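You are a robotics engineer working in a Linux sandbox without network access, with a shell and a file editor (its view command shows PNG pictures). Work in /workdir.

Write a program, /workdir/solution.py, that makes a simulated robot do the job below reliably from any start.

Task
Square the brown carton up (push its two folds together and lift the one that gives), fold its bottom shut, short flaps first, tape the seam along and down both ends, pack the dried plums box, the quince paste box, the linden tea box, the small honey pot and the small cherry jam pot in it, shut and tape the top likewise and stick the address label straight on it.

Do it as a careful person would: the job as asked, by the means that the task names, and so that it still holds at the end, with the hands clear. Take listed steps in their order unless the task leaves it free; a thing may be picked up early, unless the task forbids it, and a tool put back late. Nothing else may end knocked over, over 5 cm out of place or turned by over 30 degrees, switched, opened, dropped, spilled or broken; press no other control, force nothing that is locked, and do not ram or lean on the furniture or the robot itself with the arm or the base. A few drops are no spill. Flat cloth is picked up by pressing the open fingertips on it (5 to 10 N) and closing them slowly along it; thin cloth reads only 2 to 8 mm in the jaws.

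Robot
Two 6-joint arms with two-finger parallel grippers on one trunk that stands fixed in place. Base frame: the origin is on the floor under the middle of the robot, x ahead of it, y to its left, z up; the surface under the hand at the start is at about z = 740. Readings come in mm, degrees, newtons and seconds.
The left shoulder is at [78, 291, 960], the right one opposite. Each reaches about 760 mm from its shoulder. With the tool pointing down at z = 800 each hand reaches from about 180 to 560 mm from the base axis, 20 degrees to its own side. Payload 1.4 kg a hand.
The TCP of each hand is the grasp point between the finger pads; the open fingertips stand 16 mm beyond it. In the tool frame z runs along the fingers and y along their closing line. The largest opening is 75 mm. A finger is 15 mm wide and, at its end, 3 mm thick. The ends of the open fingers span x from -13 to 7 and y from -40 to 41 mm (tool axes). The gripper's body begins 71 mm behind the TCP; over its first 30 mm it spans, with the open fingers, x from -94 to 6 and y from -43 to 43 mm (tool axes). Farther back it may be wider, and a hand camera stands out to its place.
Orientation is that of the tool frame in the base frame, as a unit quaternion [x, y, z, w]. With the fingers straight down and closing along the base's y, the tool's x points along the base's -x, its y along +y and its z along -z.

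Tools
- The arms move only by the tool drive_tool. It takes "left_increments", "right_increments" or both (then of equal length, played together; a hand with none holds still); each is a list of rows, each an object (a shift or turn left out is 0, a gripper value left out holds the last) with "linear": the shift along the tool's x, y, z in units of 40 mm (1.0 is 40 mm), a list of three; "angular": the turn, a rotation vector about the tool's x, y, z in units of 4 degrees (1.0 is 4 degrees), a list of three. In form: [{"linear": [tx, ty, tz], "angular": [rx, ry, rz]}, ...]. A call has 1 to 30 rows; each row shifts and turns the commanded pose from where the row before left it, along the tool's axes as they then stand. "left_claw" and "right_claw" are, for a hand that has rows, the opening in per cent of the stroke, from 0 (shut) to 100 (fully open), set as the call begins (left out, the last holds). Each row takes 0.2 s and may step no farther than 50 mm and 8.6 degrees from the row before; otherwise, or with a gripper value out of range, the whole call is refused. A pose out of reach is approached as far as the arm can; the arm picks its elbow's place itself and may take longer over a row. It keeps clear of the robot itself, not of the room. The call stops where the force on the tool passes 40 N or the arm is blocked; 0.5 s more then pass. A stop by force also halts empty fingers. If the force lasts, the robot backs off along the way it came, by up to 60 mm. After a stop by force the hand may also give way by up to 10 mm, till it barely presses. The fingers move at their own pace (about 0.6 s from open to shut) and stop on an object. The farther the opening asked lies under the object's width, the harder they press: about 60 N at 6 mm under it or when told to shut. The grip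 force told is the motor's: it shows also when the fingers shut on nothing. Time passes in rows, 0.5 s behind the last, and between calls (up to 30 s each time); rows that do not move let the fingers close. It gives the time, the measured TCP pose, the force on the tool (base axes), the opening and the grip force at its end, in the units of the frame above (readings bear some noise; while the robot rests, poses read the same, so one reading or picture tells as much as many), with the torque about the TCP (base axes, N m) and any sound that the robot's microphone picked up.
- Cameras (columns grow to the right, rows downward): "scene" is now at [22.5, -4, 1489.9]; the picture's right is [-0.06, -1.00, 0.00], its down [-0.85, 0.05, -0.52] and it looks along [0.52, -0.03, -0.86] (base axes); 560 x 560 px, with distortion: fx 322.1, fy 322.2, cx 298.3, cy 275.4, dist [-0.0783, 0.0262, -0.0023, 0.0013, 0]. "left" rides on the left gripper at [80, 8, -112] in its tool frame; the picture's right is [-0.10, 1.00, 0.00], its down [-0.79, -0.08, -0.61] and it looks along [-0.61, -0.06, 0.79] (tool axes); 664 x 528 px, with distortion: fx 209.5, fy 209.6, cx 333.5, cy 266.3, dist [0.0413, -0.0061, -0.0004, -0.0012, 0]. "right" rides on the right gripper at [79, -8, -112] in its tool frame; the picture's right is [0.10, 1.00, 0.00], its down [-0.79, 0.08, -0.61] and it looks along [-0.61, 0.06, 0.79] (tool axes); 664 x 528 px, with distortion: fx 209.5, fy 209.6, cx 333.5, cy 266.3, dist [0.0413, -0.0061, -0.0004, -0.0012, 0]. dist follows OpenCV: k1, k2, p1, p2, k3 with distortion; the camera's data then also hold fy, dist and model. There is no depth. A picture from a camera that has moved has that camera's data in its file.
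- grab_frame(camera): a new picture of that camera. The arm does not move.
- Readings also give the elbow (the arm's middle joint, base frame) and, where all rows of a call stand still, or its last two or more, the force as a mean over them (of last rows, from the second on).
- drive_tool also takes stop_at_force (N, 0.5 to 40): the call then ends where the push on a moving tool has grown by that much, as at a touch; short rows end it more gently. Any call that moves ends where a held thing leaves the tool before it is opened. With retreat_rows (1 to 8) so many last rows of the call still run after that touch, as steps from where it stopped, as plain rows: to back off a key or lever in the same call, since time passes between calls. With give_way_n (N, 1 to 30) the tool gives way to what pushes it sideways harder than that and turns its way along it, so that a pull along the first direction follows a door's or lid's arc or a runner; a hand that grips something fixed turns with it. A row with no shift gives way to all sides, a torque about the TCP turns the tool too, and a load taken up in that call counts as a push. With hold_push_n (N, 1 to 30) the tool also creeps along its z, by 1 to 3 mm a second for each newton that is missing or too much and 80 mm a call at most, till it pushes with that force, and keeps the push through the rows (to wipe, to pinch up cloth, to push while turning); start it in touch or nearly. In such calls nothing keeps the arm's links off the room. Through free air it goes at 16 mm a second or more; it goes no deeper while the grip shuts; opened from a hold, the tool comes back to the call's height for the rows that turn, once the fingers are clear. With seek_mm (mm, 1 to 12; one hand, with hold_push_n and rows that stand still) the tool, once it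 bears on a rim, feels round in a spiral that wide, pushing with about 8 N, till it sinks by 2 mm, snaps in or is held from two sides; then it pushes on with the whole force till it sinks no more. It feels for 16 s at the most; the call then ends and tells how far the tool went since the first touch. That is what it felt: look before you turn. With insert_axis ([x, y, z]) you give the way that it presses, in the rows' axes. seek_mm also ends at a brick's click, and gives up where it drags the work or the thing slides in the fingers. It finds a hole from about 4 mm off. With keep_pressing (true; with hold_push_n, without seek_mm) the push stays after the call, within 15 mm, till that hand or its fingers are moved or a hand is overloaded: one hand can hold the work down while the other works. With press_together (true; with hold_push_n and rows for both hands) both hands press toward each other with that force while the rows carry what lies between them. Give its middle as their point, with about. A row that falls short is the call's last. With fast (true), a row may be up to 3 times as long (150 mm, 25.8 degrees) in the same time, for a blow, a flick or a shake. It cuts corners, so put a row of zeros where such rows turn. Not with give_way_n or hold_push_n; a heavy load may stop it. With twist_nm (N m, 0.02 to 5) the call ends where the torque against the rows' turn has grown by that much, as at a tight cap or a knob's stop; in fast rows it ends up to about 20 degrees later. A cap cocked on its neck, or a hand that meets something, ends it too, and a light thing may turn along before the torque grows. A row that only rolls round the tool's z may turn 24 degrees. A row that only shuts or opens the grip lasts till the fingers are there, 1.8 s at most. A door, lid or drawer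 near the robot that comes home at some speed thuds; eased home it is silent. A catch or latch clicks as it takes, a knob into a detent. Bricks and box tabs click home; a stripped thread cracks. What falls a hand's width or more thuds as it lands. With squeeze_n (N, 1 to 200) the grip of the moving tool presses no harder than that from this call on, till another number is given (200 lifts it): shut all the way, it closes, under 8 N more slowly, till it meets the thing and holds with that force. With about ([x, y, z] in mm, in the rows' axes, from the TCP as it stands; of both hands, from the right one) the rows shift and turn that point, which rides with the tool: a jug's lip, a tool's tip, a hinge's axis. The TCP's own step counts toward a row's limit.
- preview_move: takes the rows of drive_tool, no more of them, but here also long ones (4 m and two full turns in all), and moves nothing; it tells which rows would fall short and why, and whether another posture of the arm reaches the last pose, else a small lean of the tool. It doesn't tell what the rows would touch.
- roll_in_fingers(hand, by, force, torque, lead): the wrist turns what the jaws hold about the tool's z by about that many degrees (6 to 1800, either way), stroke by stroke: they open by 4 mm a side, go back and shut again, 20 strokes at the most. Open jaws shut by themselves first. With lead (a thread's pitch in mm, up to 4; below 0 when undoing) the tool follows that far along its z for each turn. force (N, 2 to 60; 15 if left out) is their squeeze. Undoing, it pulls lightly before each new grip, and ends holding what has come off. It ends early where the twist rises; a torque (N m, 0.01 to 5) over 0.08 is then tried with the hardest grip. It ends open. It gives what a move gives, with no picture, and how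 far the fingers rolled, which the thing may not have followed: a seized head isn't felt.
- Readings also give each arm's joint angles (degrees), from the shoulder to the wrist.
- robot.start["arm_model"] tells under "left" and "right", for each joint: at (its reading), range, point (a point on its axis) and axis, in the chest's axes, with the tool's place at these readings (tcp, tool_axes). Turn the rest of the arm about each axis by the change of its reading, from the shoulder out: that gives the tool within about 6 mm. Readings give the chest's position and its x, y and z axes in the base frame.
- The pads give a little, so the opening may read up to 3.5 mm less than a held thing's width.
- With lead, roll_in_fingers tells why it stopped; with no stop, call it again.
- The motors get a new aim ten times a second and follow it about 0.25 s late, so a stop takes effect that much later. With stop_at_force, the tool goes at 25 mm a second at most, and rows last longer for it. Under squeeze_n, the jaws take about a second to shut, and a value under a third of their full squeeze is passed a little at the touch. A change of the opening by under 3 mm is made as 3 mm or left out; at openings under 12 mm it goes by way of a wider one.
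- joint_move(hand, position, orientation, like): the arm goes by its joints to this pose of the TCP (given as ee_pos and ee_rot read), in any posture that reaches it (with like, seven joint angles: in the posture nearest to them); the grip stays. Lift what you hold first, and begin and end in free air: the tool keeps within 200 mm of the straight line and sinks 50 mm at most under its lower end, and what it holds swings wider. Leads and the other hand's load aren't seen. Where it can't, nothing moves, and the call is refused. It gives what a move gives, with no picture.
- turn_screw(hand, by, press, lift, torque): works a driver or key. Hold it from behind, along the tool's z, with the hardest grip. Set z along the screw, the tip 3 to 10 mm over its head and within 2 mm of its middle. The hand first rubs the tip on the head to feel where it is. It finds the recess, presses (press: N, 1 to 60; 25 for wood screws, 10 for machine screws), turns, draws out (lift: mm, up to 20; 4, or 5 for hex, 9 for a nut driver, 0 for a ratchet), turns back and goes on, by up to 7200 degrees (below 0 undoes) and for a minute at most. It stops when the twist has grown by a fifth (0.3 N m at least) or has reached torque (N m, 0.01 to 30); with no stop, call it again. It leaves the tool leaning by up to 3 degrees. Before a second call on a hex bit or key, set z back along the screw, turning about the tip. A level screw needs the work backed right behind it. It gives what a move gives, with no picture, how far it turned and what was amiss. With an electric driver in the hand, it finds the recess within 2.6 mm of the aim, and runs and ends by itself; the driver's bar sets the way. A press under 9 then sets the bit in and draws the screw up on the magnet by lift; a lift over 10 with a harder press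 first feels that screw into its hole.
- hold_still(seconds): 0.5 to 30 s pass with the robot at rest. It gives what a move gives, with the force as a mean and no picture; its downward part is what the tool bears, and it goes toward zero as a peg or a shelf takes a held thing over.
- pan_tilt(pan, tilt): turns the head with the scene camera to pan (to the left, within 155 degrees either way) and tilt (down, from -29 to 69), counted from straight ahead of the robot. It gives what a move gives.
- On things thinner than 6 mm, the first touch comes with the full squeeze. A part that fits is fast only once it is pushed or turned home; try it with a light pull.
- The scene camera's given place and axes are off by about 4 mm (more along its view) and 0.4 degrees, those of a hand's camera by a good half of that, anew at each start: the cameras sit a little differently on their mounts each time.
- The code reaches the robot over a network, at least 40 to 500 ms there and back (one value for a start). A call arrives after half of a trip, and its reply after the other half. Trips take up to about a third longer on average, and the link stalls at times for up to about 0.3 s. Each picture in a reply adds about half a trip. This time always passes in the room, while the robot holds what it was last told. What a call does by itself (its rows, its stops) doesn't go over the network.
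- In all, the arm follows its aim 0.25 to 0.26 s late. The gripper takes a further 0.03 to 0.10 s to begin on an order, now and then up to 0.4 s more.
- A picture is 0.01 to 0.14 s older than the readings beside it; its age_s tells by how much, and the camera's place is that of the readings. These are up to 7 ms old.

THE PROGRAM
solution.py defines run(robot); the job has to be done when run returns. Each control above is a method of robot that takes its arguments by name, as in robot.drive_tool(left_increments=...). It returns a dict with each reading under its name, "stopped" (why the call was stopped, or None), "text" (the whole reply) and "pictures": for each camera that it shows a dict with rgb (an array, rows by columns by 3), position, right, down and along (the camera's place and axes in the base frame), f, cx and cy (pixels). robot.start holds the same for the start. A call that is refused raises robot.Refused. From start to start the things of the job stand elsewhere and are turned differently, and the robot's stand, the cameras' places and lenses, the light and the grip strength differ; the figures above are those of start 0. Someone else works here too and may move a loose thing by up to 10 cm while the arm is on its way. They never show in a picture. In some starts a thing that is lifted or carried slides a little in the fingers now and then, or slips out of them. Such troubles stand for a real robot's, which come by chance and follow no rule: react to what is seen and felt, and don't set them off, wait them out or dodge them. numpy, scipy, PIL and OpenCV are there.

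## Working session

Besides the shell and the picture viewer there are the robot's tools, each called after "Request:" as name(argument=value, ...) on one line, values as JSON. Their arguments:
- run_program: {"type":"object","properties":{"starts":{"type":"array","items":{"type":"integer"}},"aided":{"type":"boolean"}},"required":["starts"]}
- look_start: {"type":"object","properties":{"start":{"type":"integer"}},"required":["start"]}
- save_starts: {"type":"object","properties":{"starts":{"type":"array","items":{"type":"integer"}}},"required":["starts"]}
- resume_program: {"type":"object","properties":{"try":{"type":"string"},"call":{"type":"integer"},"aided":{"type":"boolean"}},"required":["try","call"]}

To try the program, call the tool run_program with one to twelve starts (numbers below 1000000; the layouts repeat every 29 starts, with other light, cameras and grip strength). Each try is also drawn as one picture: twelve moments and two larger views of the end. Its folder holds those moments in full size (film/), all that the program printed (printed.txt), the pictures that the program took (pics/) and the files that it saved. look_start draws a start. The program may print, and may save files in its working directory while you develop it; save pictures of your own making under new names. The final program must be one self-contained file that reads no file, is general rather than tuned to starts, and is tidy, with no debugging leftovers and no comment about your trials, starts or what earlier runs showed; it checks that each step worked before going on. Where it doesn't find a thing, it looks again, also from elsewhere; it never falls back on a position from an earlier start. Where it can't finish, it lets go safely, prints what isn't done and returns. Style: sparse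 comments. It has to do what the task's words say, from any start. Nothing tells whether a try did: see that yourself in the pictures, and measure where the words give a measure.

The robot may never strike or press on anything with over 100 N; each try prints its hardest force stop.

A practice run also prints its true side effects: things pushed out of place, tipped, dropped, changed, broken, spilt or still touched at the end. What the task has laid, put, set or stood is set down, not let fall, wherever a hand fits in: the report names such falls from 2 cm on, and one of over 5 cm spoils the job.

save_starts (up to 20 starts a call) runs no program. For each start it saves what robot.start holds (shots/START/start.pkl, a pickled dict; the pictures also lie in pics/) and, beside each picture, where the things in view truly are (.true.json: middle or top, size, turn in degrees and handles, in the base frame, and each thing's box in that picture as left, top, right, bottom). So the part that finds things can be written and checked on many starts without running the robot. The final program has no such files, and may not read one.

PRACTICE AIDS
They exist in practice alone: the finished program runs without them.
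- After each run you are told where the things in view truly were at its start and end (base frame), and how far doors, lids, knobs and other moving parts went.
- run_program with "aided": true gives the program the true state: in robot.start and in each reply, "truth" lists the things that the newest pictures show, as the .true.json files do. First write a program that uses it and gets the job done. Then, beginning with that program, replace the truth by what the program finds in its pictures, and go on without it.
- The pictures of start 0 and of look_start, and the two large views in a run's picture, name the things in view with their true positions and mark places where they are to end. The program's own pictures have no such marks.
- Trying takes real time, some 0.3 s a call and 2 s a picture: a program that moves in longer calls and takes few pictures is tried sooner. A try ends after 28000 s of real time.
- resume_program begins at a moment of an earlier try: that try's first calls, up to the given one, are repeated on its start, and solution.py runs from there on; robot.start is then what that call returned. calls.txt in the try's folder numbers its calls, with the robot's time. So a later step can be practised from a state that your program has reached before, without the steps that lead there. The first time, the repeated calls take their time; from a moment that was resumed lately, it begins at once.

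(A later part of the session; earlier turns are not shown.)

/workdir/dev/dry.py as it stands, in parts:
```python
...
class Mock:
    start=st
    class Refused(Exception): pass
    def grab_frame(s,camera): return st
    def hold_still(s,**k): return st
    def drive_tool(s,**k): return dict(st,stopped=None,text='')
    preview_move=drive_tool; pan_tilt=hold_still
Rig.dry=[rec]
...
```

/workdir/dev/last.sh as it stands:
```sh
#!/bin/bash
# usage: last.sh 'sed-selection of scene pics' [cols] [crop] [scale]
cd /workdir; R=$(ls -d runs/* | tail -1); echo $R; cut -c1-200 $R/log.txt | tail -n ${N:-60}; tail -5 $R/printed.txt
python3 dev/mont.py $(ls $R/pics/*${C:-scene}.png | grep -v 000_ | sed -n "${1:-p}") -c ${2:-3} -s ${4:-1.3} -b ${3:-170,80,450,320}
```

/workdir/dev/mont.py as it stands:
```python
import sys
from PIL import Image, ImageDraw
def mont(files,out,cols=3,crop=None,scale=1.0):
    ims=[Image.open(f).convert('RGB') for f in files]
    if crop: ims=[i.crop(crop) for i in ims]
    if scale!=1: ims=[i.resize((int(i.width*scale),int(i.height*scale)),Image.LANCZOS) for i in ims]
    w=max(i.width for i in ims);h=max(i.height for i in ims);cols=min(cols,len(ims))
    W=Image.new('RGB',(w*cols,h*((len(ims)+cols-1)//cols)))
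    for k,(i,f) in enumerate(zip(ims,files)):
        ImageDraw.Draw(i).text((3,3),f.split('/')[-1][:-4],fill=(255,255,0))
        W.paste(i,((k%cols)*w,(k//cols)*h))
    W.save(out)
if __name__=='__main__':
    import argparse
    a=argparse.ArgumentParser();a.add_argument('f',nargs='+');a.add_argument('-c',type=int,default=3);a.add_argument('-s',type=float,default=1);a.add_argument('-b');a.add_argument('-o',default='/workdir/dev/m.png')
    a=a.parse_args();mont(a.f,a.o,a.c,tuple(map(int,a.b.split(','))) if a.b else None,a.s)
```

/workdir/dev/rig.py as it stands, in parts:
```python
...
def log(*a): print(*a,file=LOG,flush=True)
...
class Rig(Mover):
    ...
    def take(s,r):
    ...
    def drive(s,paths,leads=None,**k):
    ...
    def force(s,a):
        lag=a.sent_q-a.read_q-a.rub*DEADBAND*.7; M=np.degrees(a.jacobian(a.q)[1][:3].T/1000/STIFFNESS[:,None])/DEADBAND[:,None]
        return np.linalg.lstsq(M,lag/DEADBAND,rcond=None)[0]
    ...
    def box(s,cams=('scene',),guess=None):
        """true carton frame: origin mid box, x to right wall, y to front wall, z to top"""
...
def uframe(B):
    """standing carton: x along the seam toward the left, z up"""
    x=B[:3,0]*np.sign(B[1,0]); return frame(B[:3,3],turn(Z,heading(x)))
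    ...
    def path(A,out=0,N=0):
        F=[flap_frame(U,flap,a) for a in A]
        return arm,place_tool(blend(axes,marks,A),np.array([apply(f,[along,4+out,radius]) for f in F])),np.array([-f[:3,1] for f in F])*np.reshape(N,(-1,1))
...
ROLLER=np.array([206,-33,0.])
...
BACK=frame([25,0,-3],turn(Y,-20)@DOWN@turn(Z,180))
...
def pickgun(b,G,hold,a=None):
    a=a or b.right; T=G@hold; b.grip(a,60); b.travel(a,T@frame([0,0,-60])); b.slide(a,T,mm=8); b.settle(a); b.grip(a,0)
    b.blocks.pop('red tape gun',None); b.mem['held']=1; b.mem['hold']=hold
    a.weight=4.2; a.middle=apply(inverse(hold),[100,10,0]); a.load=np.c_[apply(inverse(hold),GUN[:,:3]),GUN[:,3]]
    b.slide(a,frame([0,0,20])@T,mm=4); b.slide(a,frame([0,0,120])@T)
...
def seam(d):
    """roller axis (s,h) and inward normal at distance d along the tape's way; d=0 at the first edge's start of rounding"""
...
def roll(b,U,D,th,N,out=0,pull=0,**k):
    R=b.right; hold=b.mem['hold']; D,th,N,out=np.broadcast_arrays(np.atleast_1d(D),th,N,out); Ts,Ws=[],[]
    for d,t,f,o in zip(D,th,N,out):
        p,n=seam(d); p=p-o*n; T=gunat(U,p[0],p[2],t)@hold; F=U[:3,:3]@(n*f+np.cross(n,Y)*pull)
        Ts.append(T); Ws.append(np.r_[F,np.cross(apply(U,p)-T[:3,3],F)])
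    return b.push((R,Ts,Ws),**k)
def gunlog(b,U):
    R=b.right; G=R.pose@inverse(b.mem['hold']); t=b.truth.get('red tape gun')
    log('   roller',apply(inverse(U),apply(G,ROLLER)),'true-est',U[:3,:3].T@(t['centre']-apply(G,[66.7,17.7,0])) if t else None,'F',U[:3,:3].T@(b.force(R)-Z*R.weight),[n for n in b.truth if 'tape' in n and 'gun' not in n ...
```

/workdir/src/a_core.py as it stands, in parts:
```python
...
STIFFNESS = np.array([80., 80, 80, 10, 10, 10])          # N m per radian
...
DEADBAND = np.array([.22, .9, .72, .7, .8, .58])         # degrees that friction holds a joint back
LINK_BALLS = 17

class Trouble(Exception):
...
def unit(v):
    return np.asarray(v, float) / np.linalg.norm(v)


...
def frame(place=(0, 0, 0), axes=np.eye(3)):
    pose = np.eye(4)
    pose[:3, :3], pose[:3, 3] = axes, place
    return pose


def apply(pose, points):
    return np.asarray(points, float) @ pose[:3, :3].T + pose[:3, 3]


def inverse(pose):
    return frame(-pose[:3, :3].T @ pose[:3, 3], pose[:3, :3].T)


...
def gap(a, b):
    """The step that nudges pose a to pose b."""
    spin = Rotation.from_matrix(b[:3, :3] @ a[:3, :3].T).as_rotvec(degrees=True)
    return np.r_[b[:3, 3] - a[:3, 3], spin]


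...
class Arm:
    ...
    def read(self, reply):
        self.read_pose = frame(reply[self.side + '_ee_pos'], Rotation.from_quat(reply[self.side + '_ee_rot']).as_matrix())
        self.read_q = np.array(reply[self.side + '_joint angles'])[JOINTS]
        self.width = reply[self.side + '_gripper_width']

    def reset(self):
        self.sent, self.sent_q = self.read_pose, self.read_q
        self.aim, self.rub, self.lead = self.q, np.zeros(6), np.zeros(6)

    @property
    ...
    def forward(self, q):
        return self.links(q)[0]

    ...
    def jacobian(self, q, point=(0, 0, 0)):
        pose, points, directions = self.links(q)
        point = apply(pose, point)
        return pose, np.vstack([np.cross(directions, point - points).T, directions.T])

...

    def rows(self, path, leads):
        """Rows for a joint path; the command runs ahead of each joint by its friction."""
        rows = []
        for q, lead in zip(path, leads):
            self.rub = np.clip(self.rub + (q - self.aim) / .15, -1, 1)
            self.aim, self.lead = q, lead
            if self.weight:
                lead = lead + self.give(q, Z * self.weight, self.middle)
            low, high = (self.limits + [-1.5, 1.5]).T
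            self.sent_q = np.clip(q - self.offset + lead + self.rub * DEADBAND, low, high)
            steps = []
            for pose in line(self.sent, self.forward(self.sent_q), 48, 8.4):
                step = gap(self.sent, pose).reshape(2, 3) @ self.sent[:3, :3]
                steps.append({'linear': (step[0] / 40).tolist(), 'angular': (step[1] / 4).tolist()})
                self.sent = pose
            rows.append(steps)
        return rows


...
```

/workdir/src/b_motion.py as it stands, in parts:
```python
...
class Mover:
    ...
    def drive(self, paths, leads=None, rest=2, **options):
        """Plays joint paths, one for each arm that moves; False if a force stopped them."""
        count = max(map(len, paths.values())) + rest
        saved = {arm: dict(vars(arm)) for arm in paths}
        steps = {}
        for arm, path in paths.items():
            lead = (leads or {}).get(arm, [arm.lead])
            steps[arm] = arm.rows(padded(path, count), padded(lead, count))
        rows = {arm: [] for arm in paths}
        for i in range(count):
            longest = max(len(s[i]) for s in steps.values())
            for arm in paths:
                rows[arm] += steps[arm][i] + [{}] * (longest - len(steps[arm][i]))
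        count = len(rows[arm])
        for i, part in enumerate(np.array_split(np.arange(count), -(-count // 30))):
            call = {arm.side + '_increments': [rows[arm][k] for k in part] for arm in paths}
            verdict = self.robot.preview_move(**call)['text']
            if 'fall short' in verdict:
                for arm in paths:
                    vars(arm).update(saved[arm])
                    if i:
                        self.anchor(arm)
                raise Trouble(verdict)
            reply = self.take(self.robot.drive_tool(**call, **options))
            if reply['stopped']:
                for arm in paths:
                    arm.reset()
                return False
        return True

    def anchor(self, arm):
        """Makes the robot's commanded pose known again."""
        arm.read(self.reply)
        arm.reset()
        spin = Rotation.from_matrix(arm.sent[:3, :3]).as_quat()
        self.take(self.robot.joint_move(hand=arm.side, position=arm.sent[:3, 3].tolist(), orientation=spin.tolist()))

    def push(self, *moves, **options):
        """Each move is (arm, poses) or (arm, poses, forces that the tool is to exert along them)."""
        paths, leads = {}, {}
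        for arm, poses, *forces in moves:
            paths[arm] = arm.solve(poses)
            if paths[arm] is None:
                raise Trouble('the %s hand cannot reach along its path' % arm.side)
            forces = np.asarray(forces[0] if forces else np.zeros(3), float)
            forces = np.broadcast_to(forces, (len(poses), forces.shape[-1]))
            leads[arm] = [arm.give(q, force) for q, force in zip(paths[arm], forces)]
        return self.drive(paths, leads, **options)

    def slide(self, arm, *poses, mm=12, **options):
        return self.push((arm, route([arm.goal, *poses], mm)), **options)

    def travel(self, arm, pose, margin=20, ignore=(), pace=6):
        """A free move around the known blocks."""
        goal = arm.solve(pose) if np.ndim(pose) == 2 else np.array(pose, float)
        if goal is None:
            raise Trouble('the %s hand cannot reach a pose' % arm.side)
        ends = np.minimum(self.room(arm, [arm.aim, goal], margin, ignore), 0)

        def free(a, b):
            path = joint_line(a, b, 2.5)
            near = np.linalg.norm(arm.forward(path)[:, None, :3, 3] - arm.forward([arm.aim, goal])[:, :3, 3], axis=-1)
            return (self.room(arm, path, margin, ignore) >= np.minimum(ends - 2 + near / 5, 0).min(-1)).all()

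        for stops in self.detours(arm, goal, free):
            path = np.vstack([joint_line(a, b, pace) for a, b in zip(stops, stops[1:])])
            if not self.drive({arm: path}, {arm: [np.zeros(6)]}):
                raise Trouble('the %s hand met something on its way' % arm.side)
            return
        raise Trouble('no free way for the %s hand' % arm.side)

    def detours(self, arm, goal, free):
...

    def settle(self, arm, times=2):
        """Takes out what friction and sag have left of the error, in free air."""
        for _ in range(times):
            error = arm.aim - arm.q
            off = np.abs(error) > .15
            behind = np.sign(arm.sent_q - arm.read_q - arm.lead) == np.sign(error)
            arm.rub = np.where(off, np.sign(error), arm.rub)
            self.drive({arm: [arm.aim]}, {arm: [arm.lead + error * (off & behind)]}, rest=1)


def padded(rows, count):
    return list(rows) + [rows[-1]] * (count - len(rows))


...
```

```bash
cd /workdir; R=$(ls -d runs/* | tail -1); grep -v "^left_\|^chest\|^head" $R/log.txt | cut -c1-400
```

```text
resumed /workdir/runs/046_start12/state.pkl
[[  -0.2   -0.6    0.8  561.1]
 [  -0.2    0.8    0.5 -241.9]
 [  -1.    -0.    -0.2 1102.3]
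 [   0.     0.     0.     1. ]]
dict_keys(['stopped', 'every row is in reach', 'pictures']) every row is in reach
dict_keys(['stopped', 'every row is in reach', 'pictures']) every row is in reach
dict_keys(['stopped', 'right hand would fall short', 'pictures']) right hand would fall short: row 1 (row 1: the arm is stretched; short by 561.0 mm and 0.0 degrees; no clear posture reaches the last pose from here)
dict_keys(['stopped', 'right hand would fall short', 'pictures']) right hand would fall short: row 1 (row 1: joint 6 at its end (1 is at the shoulder); short by 1.0 mm and 28.0 degrees; no clear posture reaches the last pose from here; it does with the tool turned by [-1.0, 13.0, 27.0] degrees about the base axes)
time: 420.4
right_ee_pos: [558.9, -248.8, 1053.0]
right_ee_rot: [-0.214, 0.783, 0.189, 0.553]
right_ft_force: [5.3, -1.0, -3.3]
right_mean force: [5.29, -0.93, -3.84]
right_moment: [0.06, -0.12, 0.03]
right_gripper_width: 21.8
right_finger_force: 60.7
right_joint angles: [-4.7, 10.0, 0.0, 103.6, -0.3, 53.5, -10.8]
right_elbow: [125.9, -304.9, 1219.9]
right joints allow a turn about the tool's z of: [130.0, -100.0]
stops so far: 1, the hardest at 41 N
time: 421.4
right_ee_pos: [556.5, -243.0, 1054.5]
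right_ee_rot: [-0.22, 0.784, 0.185, 0.551]
right_ft_force: [2.6, -0.5, -7.2]
right_moment: [0.11, -0.08, 0.03]
right_gripper_width: 21.8
right_finger_force: 59.9
right_joint angles: [-3.8, 9.5, 0.0, 103.5, 0.5, 54.4, -11.4]
right_elbow: [123.9, -304.0, 1220.0]
stops so far: 1, the hardest at 41 N
time: 422.4
right_ee_pos: [556.1, -243.5, 1054.2]
right_ee_rot: [-0.219, 0.785, 0.184, 0.549]
right_ft_force: [1.4, -0.9, -7.1]
right_mean force: [1.77, -0.58, -6.48]
right_moment: [0.1, -0.08, 0.01]
right_gripper_width: 21.8
right_finger_force: 59.6
right_joint angles: [-3.8, 9.5, 0.0, 103.5, 0.8, 54.6, -11.4]
right_elbow: [123.0, -304.0, 1219.9]
right joints allow a turn about the tool's z of: [130.0, -100.0]
stops so far: 1, the hardest at 41 N
```

```bash
cd /workdir; cat > solution.py <<'EOF'
import sys,re; sys.path.insert(0,'/workdir/dev')
from rig import *
def run(robot):
    b=Rig(robot); L,R=b.left,b.right; Rm=R.sent[:3,:3]; z=[0.]
    def probe():
        return [float(re.search(r'short by ([\d.]+)',robot.preview_move(right_increments=[{'linear':(Rm.T@unit(d)*50).tolist()}])['text'])[1]) for d in([1,0,0],[1,0,2],[1,-2,0])]
    def go(t,step=15):
        n=int(abs(t-z[0])/step)+1; r=robot.drive_tool(right_increments=[{'linear':(Rm.T@Z*(t-z[0])/n/40).tolist()}]*n+[{}]); z[0]=t
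        log('  z',t,'gap',R.sent[:3,3]+Z*t-r['right_ee_pos'],r['right_ft_force'],r['stopped'],[l for l in r['text'].split('\n') if not l.startswith(('left','right','chest','head','time','stops'))])
    log(probe())
    for t in(-200,-225,-240,-255,-270,-290):
        go(t); go(t); go(0); log(probe())
EOF
```

```text
(no output)
```

Request:
resume_program(try="044_start12", call=230, aided=true)

```text
start 12: the program crashed; ended at 418 s after 1 calls; force stops 0; side effects: sk parcel back bottom is still touched; sk parcel front bottom is still touched; sk tape gun is still touched; picture: runs/048_start12/film.png
truly, at the start (base frame, mm): brown carton middle [440.0, 25.0, 742.0], turned -90.0 degrees; dried plums box middle [327.0, 244.0, 758.0], turned 77.0 degrees; brown carton inside top [395.0, 25.0, 818.0], turned -90.0 degrees; quince paste box middle [357.0, 420.0, 754.0], turned -6.0 degrees; linden tea box middle [530.0, 435.0, 760.0], turned -176.0 degrees; small honey pot middle [483.0, -488.0, 761.0], turned 83.0 degrees; small cherry jam pot middle [563.0, -473.0, 761.0], turned 130.0 degrees; address label middle [550.0, 240.0, 815.0], turned -90.0 degrees; red tape gun middle [456.0, -341.0, 769.0], turned 2.0 degrees; brown carton left bottom flap middle [355.0, 60.0, 748.0], turned to 0.0 degrees (shut 90.0, open 0.0); brown carton front bottom flap middle [351.0, 25.0, 742.0], turned to 0.0 degrees (shut 90.0, open 0.0); brown carton left wall middle [440.0, 60.0, 748.0], turned to 2.0 degrees (shut 90.0, open 0.0); brown carton right bottom flap middle [355.0, -160.0, 744.0], turned to -0.0 degrees (shut 90.0, open 0.0); brown carton left top flap middle [525.0, 60.0, 748.0], turned to 0.0 degrees (shut 90.0, open 0.0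); brown carton back bottom flap middle [351.0, -125.0, 751.0], turned to 0.0 degrees (shut 90.0, open 0.0); label feeder middle [576.0, 240.0, 777.0], turned -90.0 degrees
truly, at the end (base frame, mm): brown carton middle [374.0, -101.0, 866.0], turned -60.0 degrees; dried plums box middle [327.0, 244.0, 758.0], turned 77.0 degrees; brown carton inside top [440.0, -63.0, 911.0], turned -60.0 degrees; linden tea box middle [530.0, 435.0, 760.0], turned -176.0 degrees; small honey pot middle [483.0, -488.0, 761.0], turned 83.0 degrees; small cherry jam pot middle [563.0, -473.0, 761.0], turned 130.0 degrees; address label middle [550.0, 240.0, 815.0], turned -90.0 degrees; brown carton left bottom flap middle [403.0, 1.0, 913.0], turned to 90.0 degrees (shut 90.0, open 0.0); red tape gun middle [555.0, -261.0, 1010.0], turned 121.0 degrees; brown carton left wall middle [384.0, 34.0, 866.0], turned to 89.9 degrees (shut 90.0, open 0.0); brown carton front bottom flap middle [407.0, -82.0, 917.0], turned to 90.3 degrees (shut 90.0, open 0.0); brown carton back bottom flap middle [474.0, -43.0, 917.0], turned to 90.3 degrees (shut 90.0, open 0.0); brown carton back wall middle [507.0, -24.0, 866.0], turned to 90.1 degrees (shut 90.0, open 0.0); brown carton right bottom flap middle [477.0, -126.0, 913.0], turned to 90.0 degrees (shut 90.0, open 0.0); brown carton left top flap middle [384.0, 33.0, 782.0], turned to 1.3 degrees (shut 90.0, open 0.0); brown carton front top flap middle [374.0, -101.0, 778.0], turned to 0.7 degrees (shut 90.0, open 0.0)
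truly, parts that move: brown carton left bottom flap turns from 90 (shut) to 0 (open) degrees: 0 at the start, 0 to 90 on the way, 90 at the end; brown carton front bottom flap turns from 90 (shut) to 0 (open) degrees: 0 at the start, 0 to 90.3 on the way, 90.3 at the end; brown carton left wall turns from 90 (shut) to 0 (open) degrees: 2 at the start, 2 to 89.9 on the way, 89.9 at the end; brown carton right bottom flap turns from 90 (shut) to 0 (open) degrees: -0 at the start, -0 to 90 on the way, 90 at the end; brown carton left top flap turns from 90 (shut) to 0 (open) degrees: 0 at the start, 0 to 1.3 on the way, 1.3 at the end; brown carton back bottom flap turns from 90 (shut) to 0 (open) degrees: 0 at the start, 0 to 90.3 on the way, 90.3 at the end; brown carton back wall turns from 90 (shut) to 0 (open) degrees: 90.1 at the start, 90.1 to 90.1 on the way, 90.1 at the end; brown carton front top flap turns from 90 (shut) to 0 (open) degrees: 0.7 at the start, 0.7 to 0.7 on the way, 0.7 at the end
Traceback (most recent call last):
  File "solution.py", line 10, in run
    log(probe())
        ~~~~~^^
  File "solution.py", line 6, in probe
    return [float(re.search(r'short by ([\d.]+)',robot.preview_move(right_increments=[{'linear':(Rm.T@unit(d)*50).tolist()}])['text'])[1]) for d in([1,0,0],[1,0,2],[1,-2,0])]
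                                                 ~~~~~~~~~~~~~~~~~~^^^^^^^^^^^^^^^^^^^^^^^^^^^^^^^^^^^^^^^^^^^^^^^^^^^^^^^^^^
Refused: 40.83562106314367 is not a number from -37.5 to 37.5
```

```bash
cd /workdir; R=$(ls -d runs/* | tail -1); cat $R/log.txt | cut -c1-300
```

```text
resumed /workdir/runs/046_start12/state.pkl
```

```bash
cd /workdir; sed -i 's/unit(d)\*50/unit(d)*25/' solution.py
```

```text
(no output)
```

Request:
resume_program(try="044_start12", call=230, aided=true)

```text
start 12: the program ran to its end; ended at 488 s after 39 calls; force stops 0; side effects: sk parcel back bottom is still touched; sk parcel front bottom is still touched; sk tape gun is still touched; picture: runs/049_start12/film.png
truly, at the start (base frame, mm): brown carton middle [440.0, 25.0, 742.0], turned -90.0 degrees; dried plums box middle [327.0, 244.0, 758.0], turned 77.0 degrees; brown carton inside top [395.0, 25.0, 818.0], turned -90.0 degrees; quince paste box middle [357.0, 420.0, 754.0], turned -6.0 degrees; linden tea box middle [530.0, 435.0, 760.0], turned -176.0 degrees; small honey pot middle [483.0, -488.0, 761.0], turned 83.0 degrees; small cherry jam pot middle [563.0, -473.0, 761.0], turned 130.0 degrees; address label middle [550.0, 240.0, 815.0], turned -90.0 degrees; red tape gun middle [456.0, -341.0, 769.0], turned 2.0 degrees; brown carton left bottom flap middle [355.0, 60.0, 748.0], turned to 0.0 degrees (shut 90.0, open 0.0); brown carton front bottom flap middle [351.0, 25.0, 742.0], turned to 0.0 degrees (shut 90.0, open 0.0); brown carton left wall middle [440.0, 60.0, 748.0], turned to 2.0 degrees (shut 90.0, open 0.0); brown carton right bottom flap middle [355.0, -160.0, 744.0], turned to -0.0 degrees (shut 90.0, open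 0.0); brown carton left top flap middle [525.0, 60.0, 748.0], turned to 0.0 degrees (shut 90.0, open 0.0); brown carton back bottom flap middle [351.0, -125.0, 751.0], turned to 0.0 degrees (shut 90.0, open 0.0); label feeder middle [576.0, 240.0, 777.0], turned -90.0 degrees
truly, at the end (base frame, mm): brown carton middle [375.0, -101.0, 866.0], turned -60.0 degrees; dried plums box middle [327.0, 244.0, 758.0], turned 77.0 degrees; brown carton inside top [441.0, -63.0, 911.0], turned -60.0 degrees; quince paste box middle [357.0, 420.0, 754.0], turned -6.0 degrees; linden tea box middle [530.0, 435.0, 760.0], turned -176.0 degrees; small honey pot middle [483.0, -488.0, 761.0], turned 83.0 degrees; small cherry jam pot middle [563.0, -473.0, 761.0], turned 130.0 degrees; address label middle [550.0, 240.0, 815.0], turned -90.0 degrees; brown carton left bottom flap middle [404.0, 1.0, 914.0], turned to 89.2 degrees (shut 90.0, open 0.0); red tape gun middle [506.0, -263.0, 1101.0], turned 38.0 degrees; brown carton front bottom flap middle [407.0, -82.0, 923.0], turned to 81.5 degrees (shut 90.0, open 0.0); brown carton back bottom flap middle [475.0, -43.0, 923.0], turned to 81.4 degrees (shut 90.0, open 0.0); brown carton left wall middle [385.0, 34.0, 866.0], turned to 89.9 degrees (shut 90.0, open 0.0); brown carton back wall middle [507.0, -24.0, 866.0], turned to 90.1 degrees (shut 90.0, open 0.0); brown carton right bottom flap middle [478.0, -126.0, 914.0], turned to 89.2 degrees (shut 90.0, open 0.0); brown carton left top flap middle [385.0, 33.0, 782.0], turned to 1.2 degrees (shut 90.0, open 0.0)
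truly, parts that move: brown carton left bottom flap turns from 90 (shut) to 0 (open) degrees: 0 at the start, 0 to 90 on the way, 89.2 at the end; brown carton front bottom flap turns from 90 (shut) to 0 (open) degrees: 0 at the start, 0 to 90.3 on the way, 81.5 at the end; brown carton left wall turns from 90 (shut) to 0 (open) degrees: 2 at the start, 2 to 89.9 on the way, 89.9 at the end; brown carton right bottom flap turns from 90 (shut) to 0 (open) degrees: -0 at the start, -0 to 90 on the way, 89.2 at the end; brown carton left top flap turns from 90 (shut) to 0 (open) degrees: 0 at the start, 0 to 1.3 on the way, 1.2 at the end; brown carton back bottom flap turns from 90 (shut) to 0 (open) degrees: 0 at the start, 0 to 90.3 on the way, 81.4 at the end; brown carton back wall turns from 90 (shut) to 0 (open) degrees: 90.1 at the start, 90.1 to 90.1 on the way, 90.1 at the end; brown carton front top flap turns from 90 (shut) to 0 (open) degrees: 0.7 at the start, 0.2 to 0.7 on the way, 0.2 at the end
```

```bash
cd /workdir; R=$(ls -d runs/* | tail -1); cat $R/log.txt | cut -c1-300
```

```text
resumed /workdir/runs/046_start12/state.pkl
[821.0, 844.0, 755.0]
  z -200 gap [ -9.4   0.3 -26.6] [-0.4, 0.2, 8.0] None []
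  z -200 gap [ -9.5   0.2 -26.7] [-0.2, -0.5, 7.8] None []
  z 0 gap [ 6.1  4.4 60.8] [0.3, 0.4, -8.6] None []
[821.0, 844.0, 755.0]
  z -225 gap [-16.1  -0.5 -51.6] [-0.6, -0.8, 10.8] None []
  z -225 gap [-16.1  -0.5 -51.6] [-1.9, -0.3, 10.2] None []
  z 0 gap [ 6.1  4.3 59.4] [0.5, 0.7, -7.7] None []
[821.0, 844.0, 755.0]
  z -240 gap [-21.6  -0.2 -66. ] [-1.7, -1.1, 12.0] None []
  z -240 gap [-21.5  -0.2 -66. ] [-0.5, -0.5, 10.6] None []
  z 0 gap [ 6.5  3.7 60.1] [0.0, 0.6, -7.5] None []
[822.0, 844.0, 751.0]
  z -255 gap [-23.4  -0.8 -79.1] [-3.8, -0.7, 13.2] None []
  z -255 gap [-23.5  -0.8 -79. ] [-2.7, -0.2, 14.0] None []
  z 0 gap [ 5.9  3.2 60.1] [-0.3, 0.9, -6.7] None []
[822.0, 844.0, 755.0]
  z -270 gap [-29.5  -0.9 -92.2] [-3.8, -0.9, 13.6] None []
  z -270 gap [-29.6  -1.  -92.2] [-2.5, -1.0, 14.0] None []
  z 0 gap [ 6.5  2.5 60.8] [0.2, 1.7, -7.6] None []
[821.0, 844.0, 755.0]
  z -290 gap [ -34.3    0.3 -114.7] [-0.5, -0.9, 0.5] stopped in row 21 (right hand): the arm was blocked; the commanded pose is now the measured one ['stopped in row 21 (right hand): the arm was blocked; the commanded pose is now the measured one']
  z -290 gap [ -34.3    0.3 -114.9] [0.1, -0.8, 0.1] None []
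  z 0 gap [ 65.2  13.8 -39.8] [0.3, 1.1, -7.9] None []
[776.0, 773.0, 682.0]
```

```bash
cd /workdir
python3 - <<'EOF'
s=open('src/a_core.py').read()
s=s.replace('''        self.aim, self.rub, self.lead = self.q, np.zeros(6), np.zeros(6)
''','''        self.aim, self.rub, self.lead, self.bias = self.q, np.zeros(6), np.zeros(6), np.zeros(6)
        self.anchored = False
''')
s=s.replace('''np.clip(q - self.offset + lead + self.rub * DEADBAND, low, high)''','''np.clip(q - self.offset + lead + self.bias + self.rub * (DEADBAND + .15 * np.abs(lead)), low, high)''')
s=s.replace('''    def rows(self, path, leads):''','''    def correct(self, point=None, normal=None, gain=.7):
        """Adds the joints' error to the command, except for what a surface that the point bears on accounts for."""
        error = self.aim - self.q
        if normal is not None:
            lever = normal @ self.jacobian(self.q, point)[1][:3]
            error = error - lever / STIFFNESS * (lever @ error) / (lever @ (lever / STIFFNESS))
        self.bias = np.clip(self.bias + gain * error, -300 / STIFFNESS ** .5 / 14, 300 / STIFFNESS ** .5 / 14)

    def rows(self, path, leads):'''.replace("-300 / STIFFNESS ** .5 / 14, 300 / STIFFNESS ** .5 / 14","-MOST_BIAS, MOST_BIAS"))
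s=s.replace("LINK_BALLS = 17","MOST_BIAS = np.array([2., 2.5, 2.5, 7, 7, 6])\nLINK_BALLS = 17")
open('src/a_core.py','w').write(s)
s=open('src/b_motion.py').read()
s=s.replace('''            if reply['stopped']:
                for arm in paths:
''','''            if reply['stopped']:
                for arm in self.arms.values():
''')
i=s.index('    def anchor'); j=s.index('    def push')
s=s[:i]+'''    def anchor(self, arm):
        """Makes the robot's commanded pose known again; for a hand in free air."""
        arm.sent = arm.forward(arm.sent_q)
        spin = Rotation.from_matrix(arm.sent[:3, :3]).as_quat()
        self.take(self.robot.joint_move(hand=arm.side, position=arm.sent[:3, 3].tolist(), orientation=spin.tolist()))
        arm.anchored = True

'''+s[j:]
s=s.replace('''                    if i:
                        self.anchor(arm)
''','''                    if i:
                        arm.read(self.reply)
                        arm.reset()
                        self.anchor(arm)
''')
s=s.replace('''    def slide(self''','''    def follow(self, arm, poses, forces=np.zeros(3), point=None, normals=None, step=3):
        """Like push, but a few rows at a time, correcting as it goes."""
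        forces = np.broadcast_to(forces, (len(poses), np.shape(forces)[-1]))
        for i in range(0, len(poses), step):
            last = min(i + step, len(poses)) - 1
            if not self.push((arm, poses[i:i + step], forces[i:i + step]), rest=0):
                return False
            arm.correct(point, None if normals is None else normals[last])
        return True

    def slide(self''')
i=s.index('    def settle'); j=s.index('\n\ndef padded')
s=s[:i]+'''    def settle(self, arm, mm=1.5, times=4):
        """Takes out what friction and sag have left of the error, in free air."""
        for _ in range(times):
            error = arm.aim - arm.q
            if np.linalg.norm(gap(arm.pose, arm.goal) * [1, 1, 1, 1.5, 1.5, 1.5]) < mm:
                return
            off = np.abs(error) > .12
            turned = off & (arm.rub * error < 0)
            arm.bias = arm.bias + error * (off & ~turned) * .9
            arm.rub = np.where(off, np.sign(error), arm.rub)
            self.drive({arm: [arm.aim]}, rest=1)
'''+s[j:]
s=s.replace('''        for stops in self.detours(arm, goal, free):
''','''        for stops in self.detours(arm, goal, free):
            arm.bias = np.zeros(6)
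''')
s=s.replace('''                raise Trouble('the %s hand met something on its way' % arm.side)
''','''                raise Trouble('the %s hand met something on its way' % arm.side)
            if not arm.anchored:
                self.anchor(arm)
''')
open('src/b_motion.py','w').write(s)
s=open('dev/rig.py').read()
s=s.replace("a.weight=4.2; a.middle=apply(inverse(hold),[100,10,0])","a.weight=4.5; a.middle=apply(inverse(hold),[76,14,5])")
s=s.replace("    return b.push((R,Ts,Ws),**k)","    return b.follow(R,Ts,np.array(Ws),apply(inverse(hold),ROLLER),[U[:3,:3]@seam(d)[1] if f>0 else None for d,f in zip(D,N)],**k)")
s=s.replace("U[:3,:3].T@(b.force(R)-Z*R.weight),","-U[:3,:3].T@(b.reply['right_ft_force']+Z*R.weight),'bias',R.bias,")
open('dev/rig.py','w').write(s)
EOF
sed -i 's/preview_move=drive_tool;/preview_move=joint_move=drive_tool;/' dev/dry.py
cat > solution.py <<'EOF'
import sys; sys.path.insert(0,'/workdir/dev')
from rig import *
def run(robot):
    b=Rig(robot); L,R=b.left,b.right
    R.weight=4.5; R.middle=apply(inverse(BACK),[76,14,5]); R.lead=np.zeros(6); b.anchor(R)
    U=uframe(b.box()); U=U@frame([2,-5,-2])
    def see(): b.box(); gunlog(b,U)
    roll(b,U,-55,10,0,np.linspace(24,10,4)); b.settle(R); see()
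    roll(b,U,-55,10,0,np.linspace(8,1,6)); roll(b,U,-55,10,np.linspace(1,5,3)); see()
    roll(b,U,np.arange(-54,0,3),10,5); see()
    roll(b,U,np.arange(0,20,1.5),10,4); see()
    roll(b,U,np.arange(20,70,4),10,6); see()
    roll(b,U,np.arange(72,120,4),10,6); see()
EOF
python3 dev/dry.py 44 230
```

```text
dry ok
```

Request:
resume_program(try="044_start12", call=230, aided=true)

```text
start 12: the program ran to its end; ended at 475 s after 66 calls; force stops 1, the hardest at 40 N; side effects: sk parcel back bottom is still touched; sk tape gun is still touched; picture: runs/050_start12/film.png
truly, at the start (base frame, mm): brown carton middle [440.0, 25.0, 742.0], turned -90.0 degrees; dried plums box middle [327.0, 244.0, 758.0], turned 77.0 degrees; brown carton inside top [395.0, 25.0, 818.0], turned -90.0 degrees; quince paste box middle [357.0, 420.0, 754.0], turned -6.0 degrees; linden tea box middle [530.0, 435.0, 760.0], turned -176.0 degrees; small honey pot middle [483.0, -488.0, 761.0], turned 83.0 degrees; small cherry jam pot middle [563.0, -473.0, 761.0], turned 130.0 degrees; address label middle [550.0, 240.0, 815.0], turned -90.0 degrees; red tape gun middle [456.0, -341.0, 769.0], turned 2.0 degrees; brown carton left bottom flap middle [355.0, 60.0, 748.0], turned to 0.0 degrees (shut 90.0, open 0.0); brown carton front bottom flap middle [351.0, 25.0, 742.0], turned to 0.0 degrees (shut 90.0, open 0.0); brown carton left wall middle [440.0, 60.0, 748.0], turned to 2.0 degrees (shut 90.0, open 0.0); brown carton right bottom flap middle [355.0, -160.0, 744.0], turned to -0.0 degrees (shut 90.0, open 0.0); brown carton left top flap middle [525.0, 60.0, 748.0], turned to 0.0 degrees (shut 90.0, open 0.0); brown carton back bottom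 flap middle [351.0, -125.0, 751.0], turned to 0.0 degrees (shut 90.0, open 0.0); label feeder middle [576.0, 240.0, 777.0], turned -90.0 degrees
truly, at the end (base frame, mm): brown carton middle [358.0, -86.0, 866.0], turned -64.0 degrees; dried plums box middle [327.0, 244.0, 758.0], turned 77.0 degrees; brown carton inside top [426.0, -51.0, 911.0], turned -64.0 degrees; quince paste box middle [357.0, 420.0, 754.0], turned -6.0 degrees; linden tea box middle [530.0, 435.0, 760.0], turned -176.0 degrees; small honey pot middle [483.0, -488.0, 761.0], turned 83.0 degrees; small cherry jam pot middle [563.0, -473.0, 761.0], turned 130.0 degrees; address label middle [550.0, 240.0, 815.0], turned -90.0 degrees; brown carton left bottom flap middle [394.0, 15.0, 913.0], turned to 90.0 degrees (shut 90.0, open 0.0); red tape gun middle [490.0, -211.0, 1007.0], turned -143.0 degrees; brown carton left wall middle [377.0, 49.0, 866.0], turned to 90.0 degrees (shut 90.0, open 0.0); brown carton front bottom flap middle [392.0, -69.0, 917.0], turned to 90.3 degrees (shut 90.0, open 0.0); brown carton back bottom flap middle [461.0, -34.0, 917.0], turned to 90.3 degrees (shut 90.0, open 0.0); brown carton back wall middle [495.0, -17.0, 866.0], turned to 90.0 degrees (shut 90.0, open 0.0); brown carton right bottom flap middle [459.0, -117.0, 913.0], turned to 90.0 degrees (shut 90.0, open 0.0); brown carton left top flap middle [377.0, 48.0, 782.0], turned to 1.2 degrees (shut 90.0, open 0.0)
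truly, parts that move: brown carton left bottom flap turns from 90 (shut) to 0 (open) degrees: 0 at the start, 0 to 90 on the way, 90 at the end; brown carton front bottom flap turns from 90 (shut) to 0 (open) degrees: 0 at the start, 0 to 90.3 on the way, 90.3 at the end; brown carton left wall turns from 90 (shut) to 0 (open) degrees: 2 at the start, 2 to 90 on the way, 90 at the end; brown carton right bottom flap turns from 90 (shut) to 0 (open) degrees: -0 at the start, -0 to 90 on the way, 90 at the end; brown carton left top flap turns from 90 (shut) to 0 (open) degrees: 0 at the start, 0 to 1.3 on the way, 1.2 at the end; brown carton back bottom flap turns from 90 (shut) to 0 (open) degrees: 0 at the start, 0 to 90.3 on the way, 90.3 at the end; brown carton back wall turns from 90 (shut) to 0 (open) degrees: 90.1 at the start, 90 to 90.1 on the way, 90 at the end; brown carton front top flap turns from 90 (shut) to 0 (open) degrees: 0.7 at the start, 0.4 to 0.7 on the way, 0.4 at the end
```

```bash
cd /workdir; dev/last.sh '2,7p' 3 250,90,450,280 2 | cut -c1-150;  R=$(ls -d runs/* | tail -1); tail -3 $R/calls.txt
```

```text
runs/050_start12
resumed /workdir/runs/046_start12/state.pkl
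#0 t=419 BOX a=89.9 [440.3 -62.4 866.2] x [ 50. -86.  -0.] z [  -0.    0. -100.] res 0.5 bb=90 fb=90 lb=90 rb=90
#1 t=429 BOX a=89.9 [440.4 -62.4 866.1] x [ 50. -86.  -0.] z [  -0.    0. -100.] res 0.5 bb=90 fb=90 lb=90 rb=90
   roller [-132.     3.9   -4.9] true-est [-1.4  4.7  3.1] F [ 3.   2.4 -0.2] bias [-0.1  0.2 -0.1  0.4 -0.  -0.2] []
#2 t=435 BOX a=89.9 [440.4 -62.4 866.1] x [ 50. -86.  -0.] z [  -0.    0. -100.] res 0.5 bb=90 fb=90 lb=90 rb=90
   roller [-123.8    0.1   -3.1] true-est [-4.   4.9  3. ] F [ 9.4  5.2 -1.4] bias [ 0.  -0.2  0.1  0.7 -0.7 -0.5] []
   TEXT heard: rip
   TEXT heard: rip
   TEXT heard: rip
#3 t=447 BOX a=89.9 [440.3 -62.4 866.2] x [ 50. -86.  -0.] z [  -0.    0. -100.] res 0.5 bb=90 fb=90 lb=90 rb=90
   roller [-124.     1.1   47.1] true-est [-4.   4.8  2.7] F [4.7 1.1 3.6] bias [-0.3 -0.5 -0.3  0.4 -2.8 -1.5] []
   TEXT heard: rip
   TEXT heard: snap
#4 t=457 BOX a=89.9 [440.3 -62.4 866.2] x [ 50. -86.  -0.] z [  -0.    0. -100.] res 0.5 bb=90 fb=90 lb=90 rb=90
   roller [-135.6   20.    37.1] true-est [-3.6  7.6 -0.5] F [-0.2 -0.3 -1.9] bias [-0.2  1.7  0.6  0.9  1.8 -3.2] []
#5 t=466 BOX a=89.9 [437.8 -61.4 867.1] x [ 49. -87.   1.] z [   0.   -0. -100.] res 0.5 bb=90 fb=90 lb=90 rb=90
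   roller [-114.6   34.6   10.8] true-est [-6.5  6.1  3.8] F [13.4  3.9 -1.1] bias [ 2.   0.5  1.7  7.  -7.   6. ] []
   TEXT stopped in row 3 (left hand): the force on the tool passed its limit at 40 N (the readings are from after the stop); the commanded pose is now
#6 t=474 BOX a=90.0 [426.5 -51.3 866.1] x [ 44. -90.  -0.] z [   0.    0. -100.] res 0.6 bb=90 fb=90 lb=90 rb=90
   roller [-106.5   51.     1.4] true-est [-2.   5.6  2.1] F [ 0.4 -1.9 -2.9] bias [0. 0. 0. 0. 0. 0.] []
294 472.6 s preview_move
295 474.2 s drive_tool
296 474.6 s grab_frame
```

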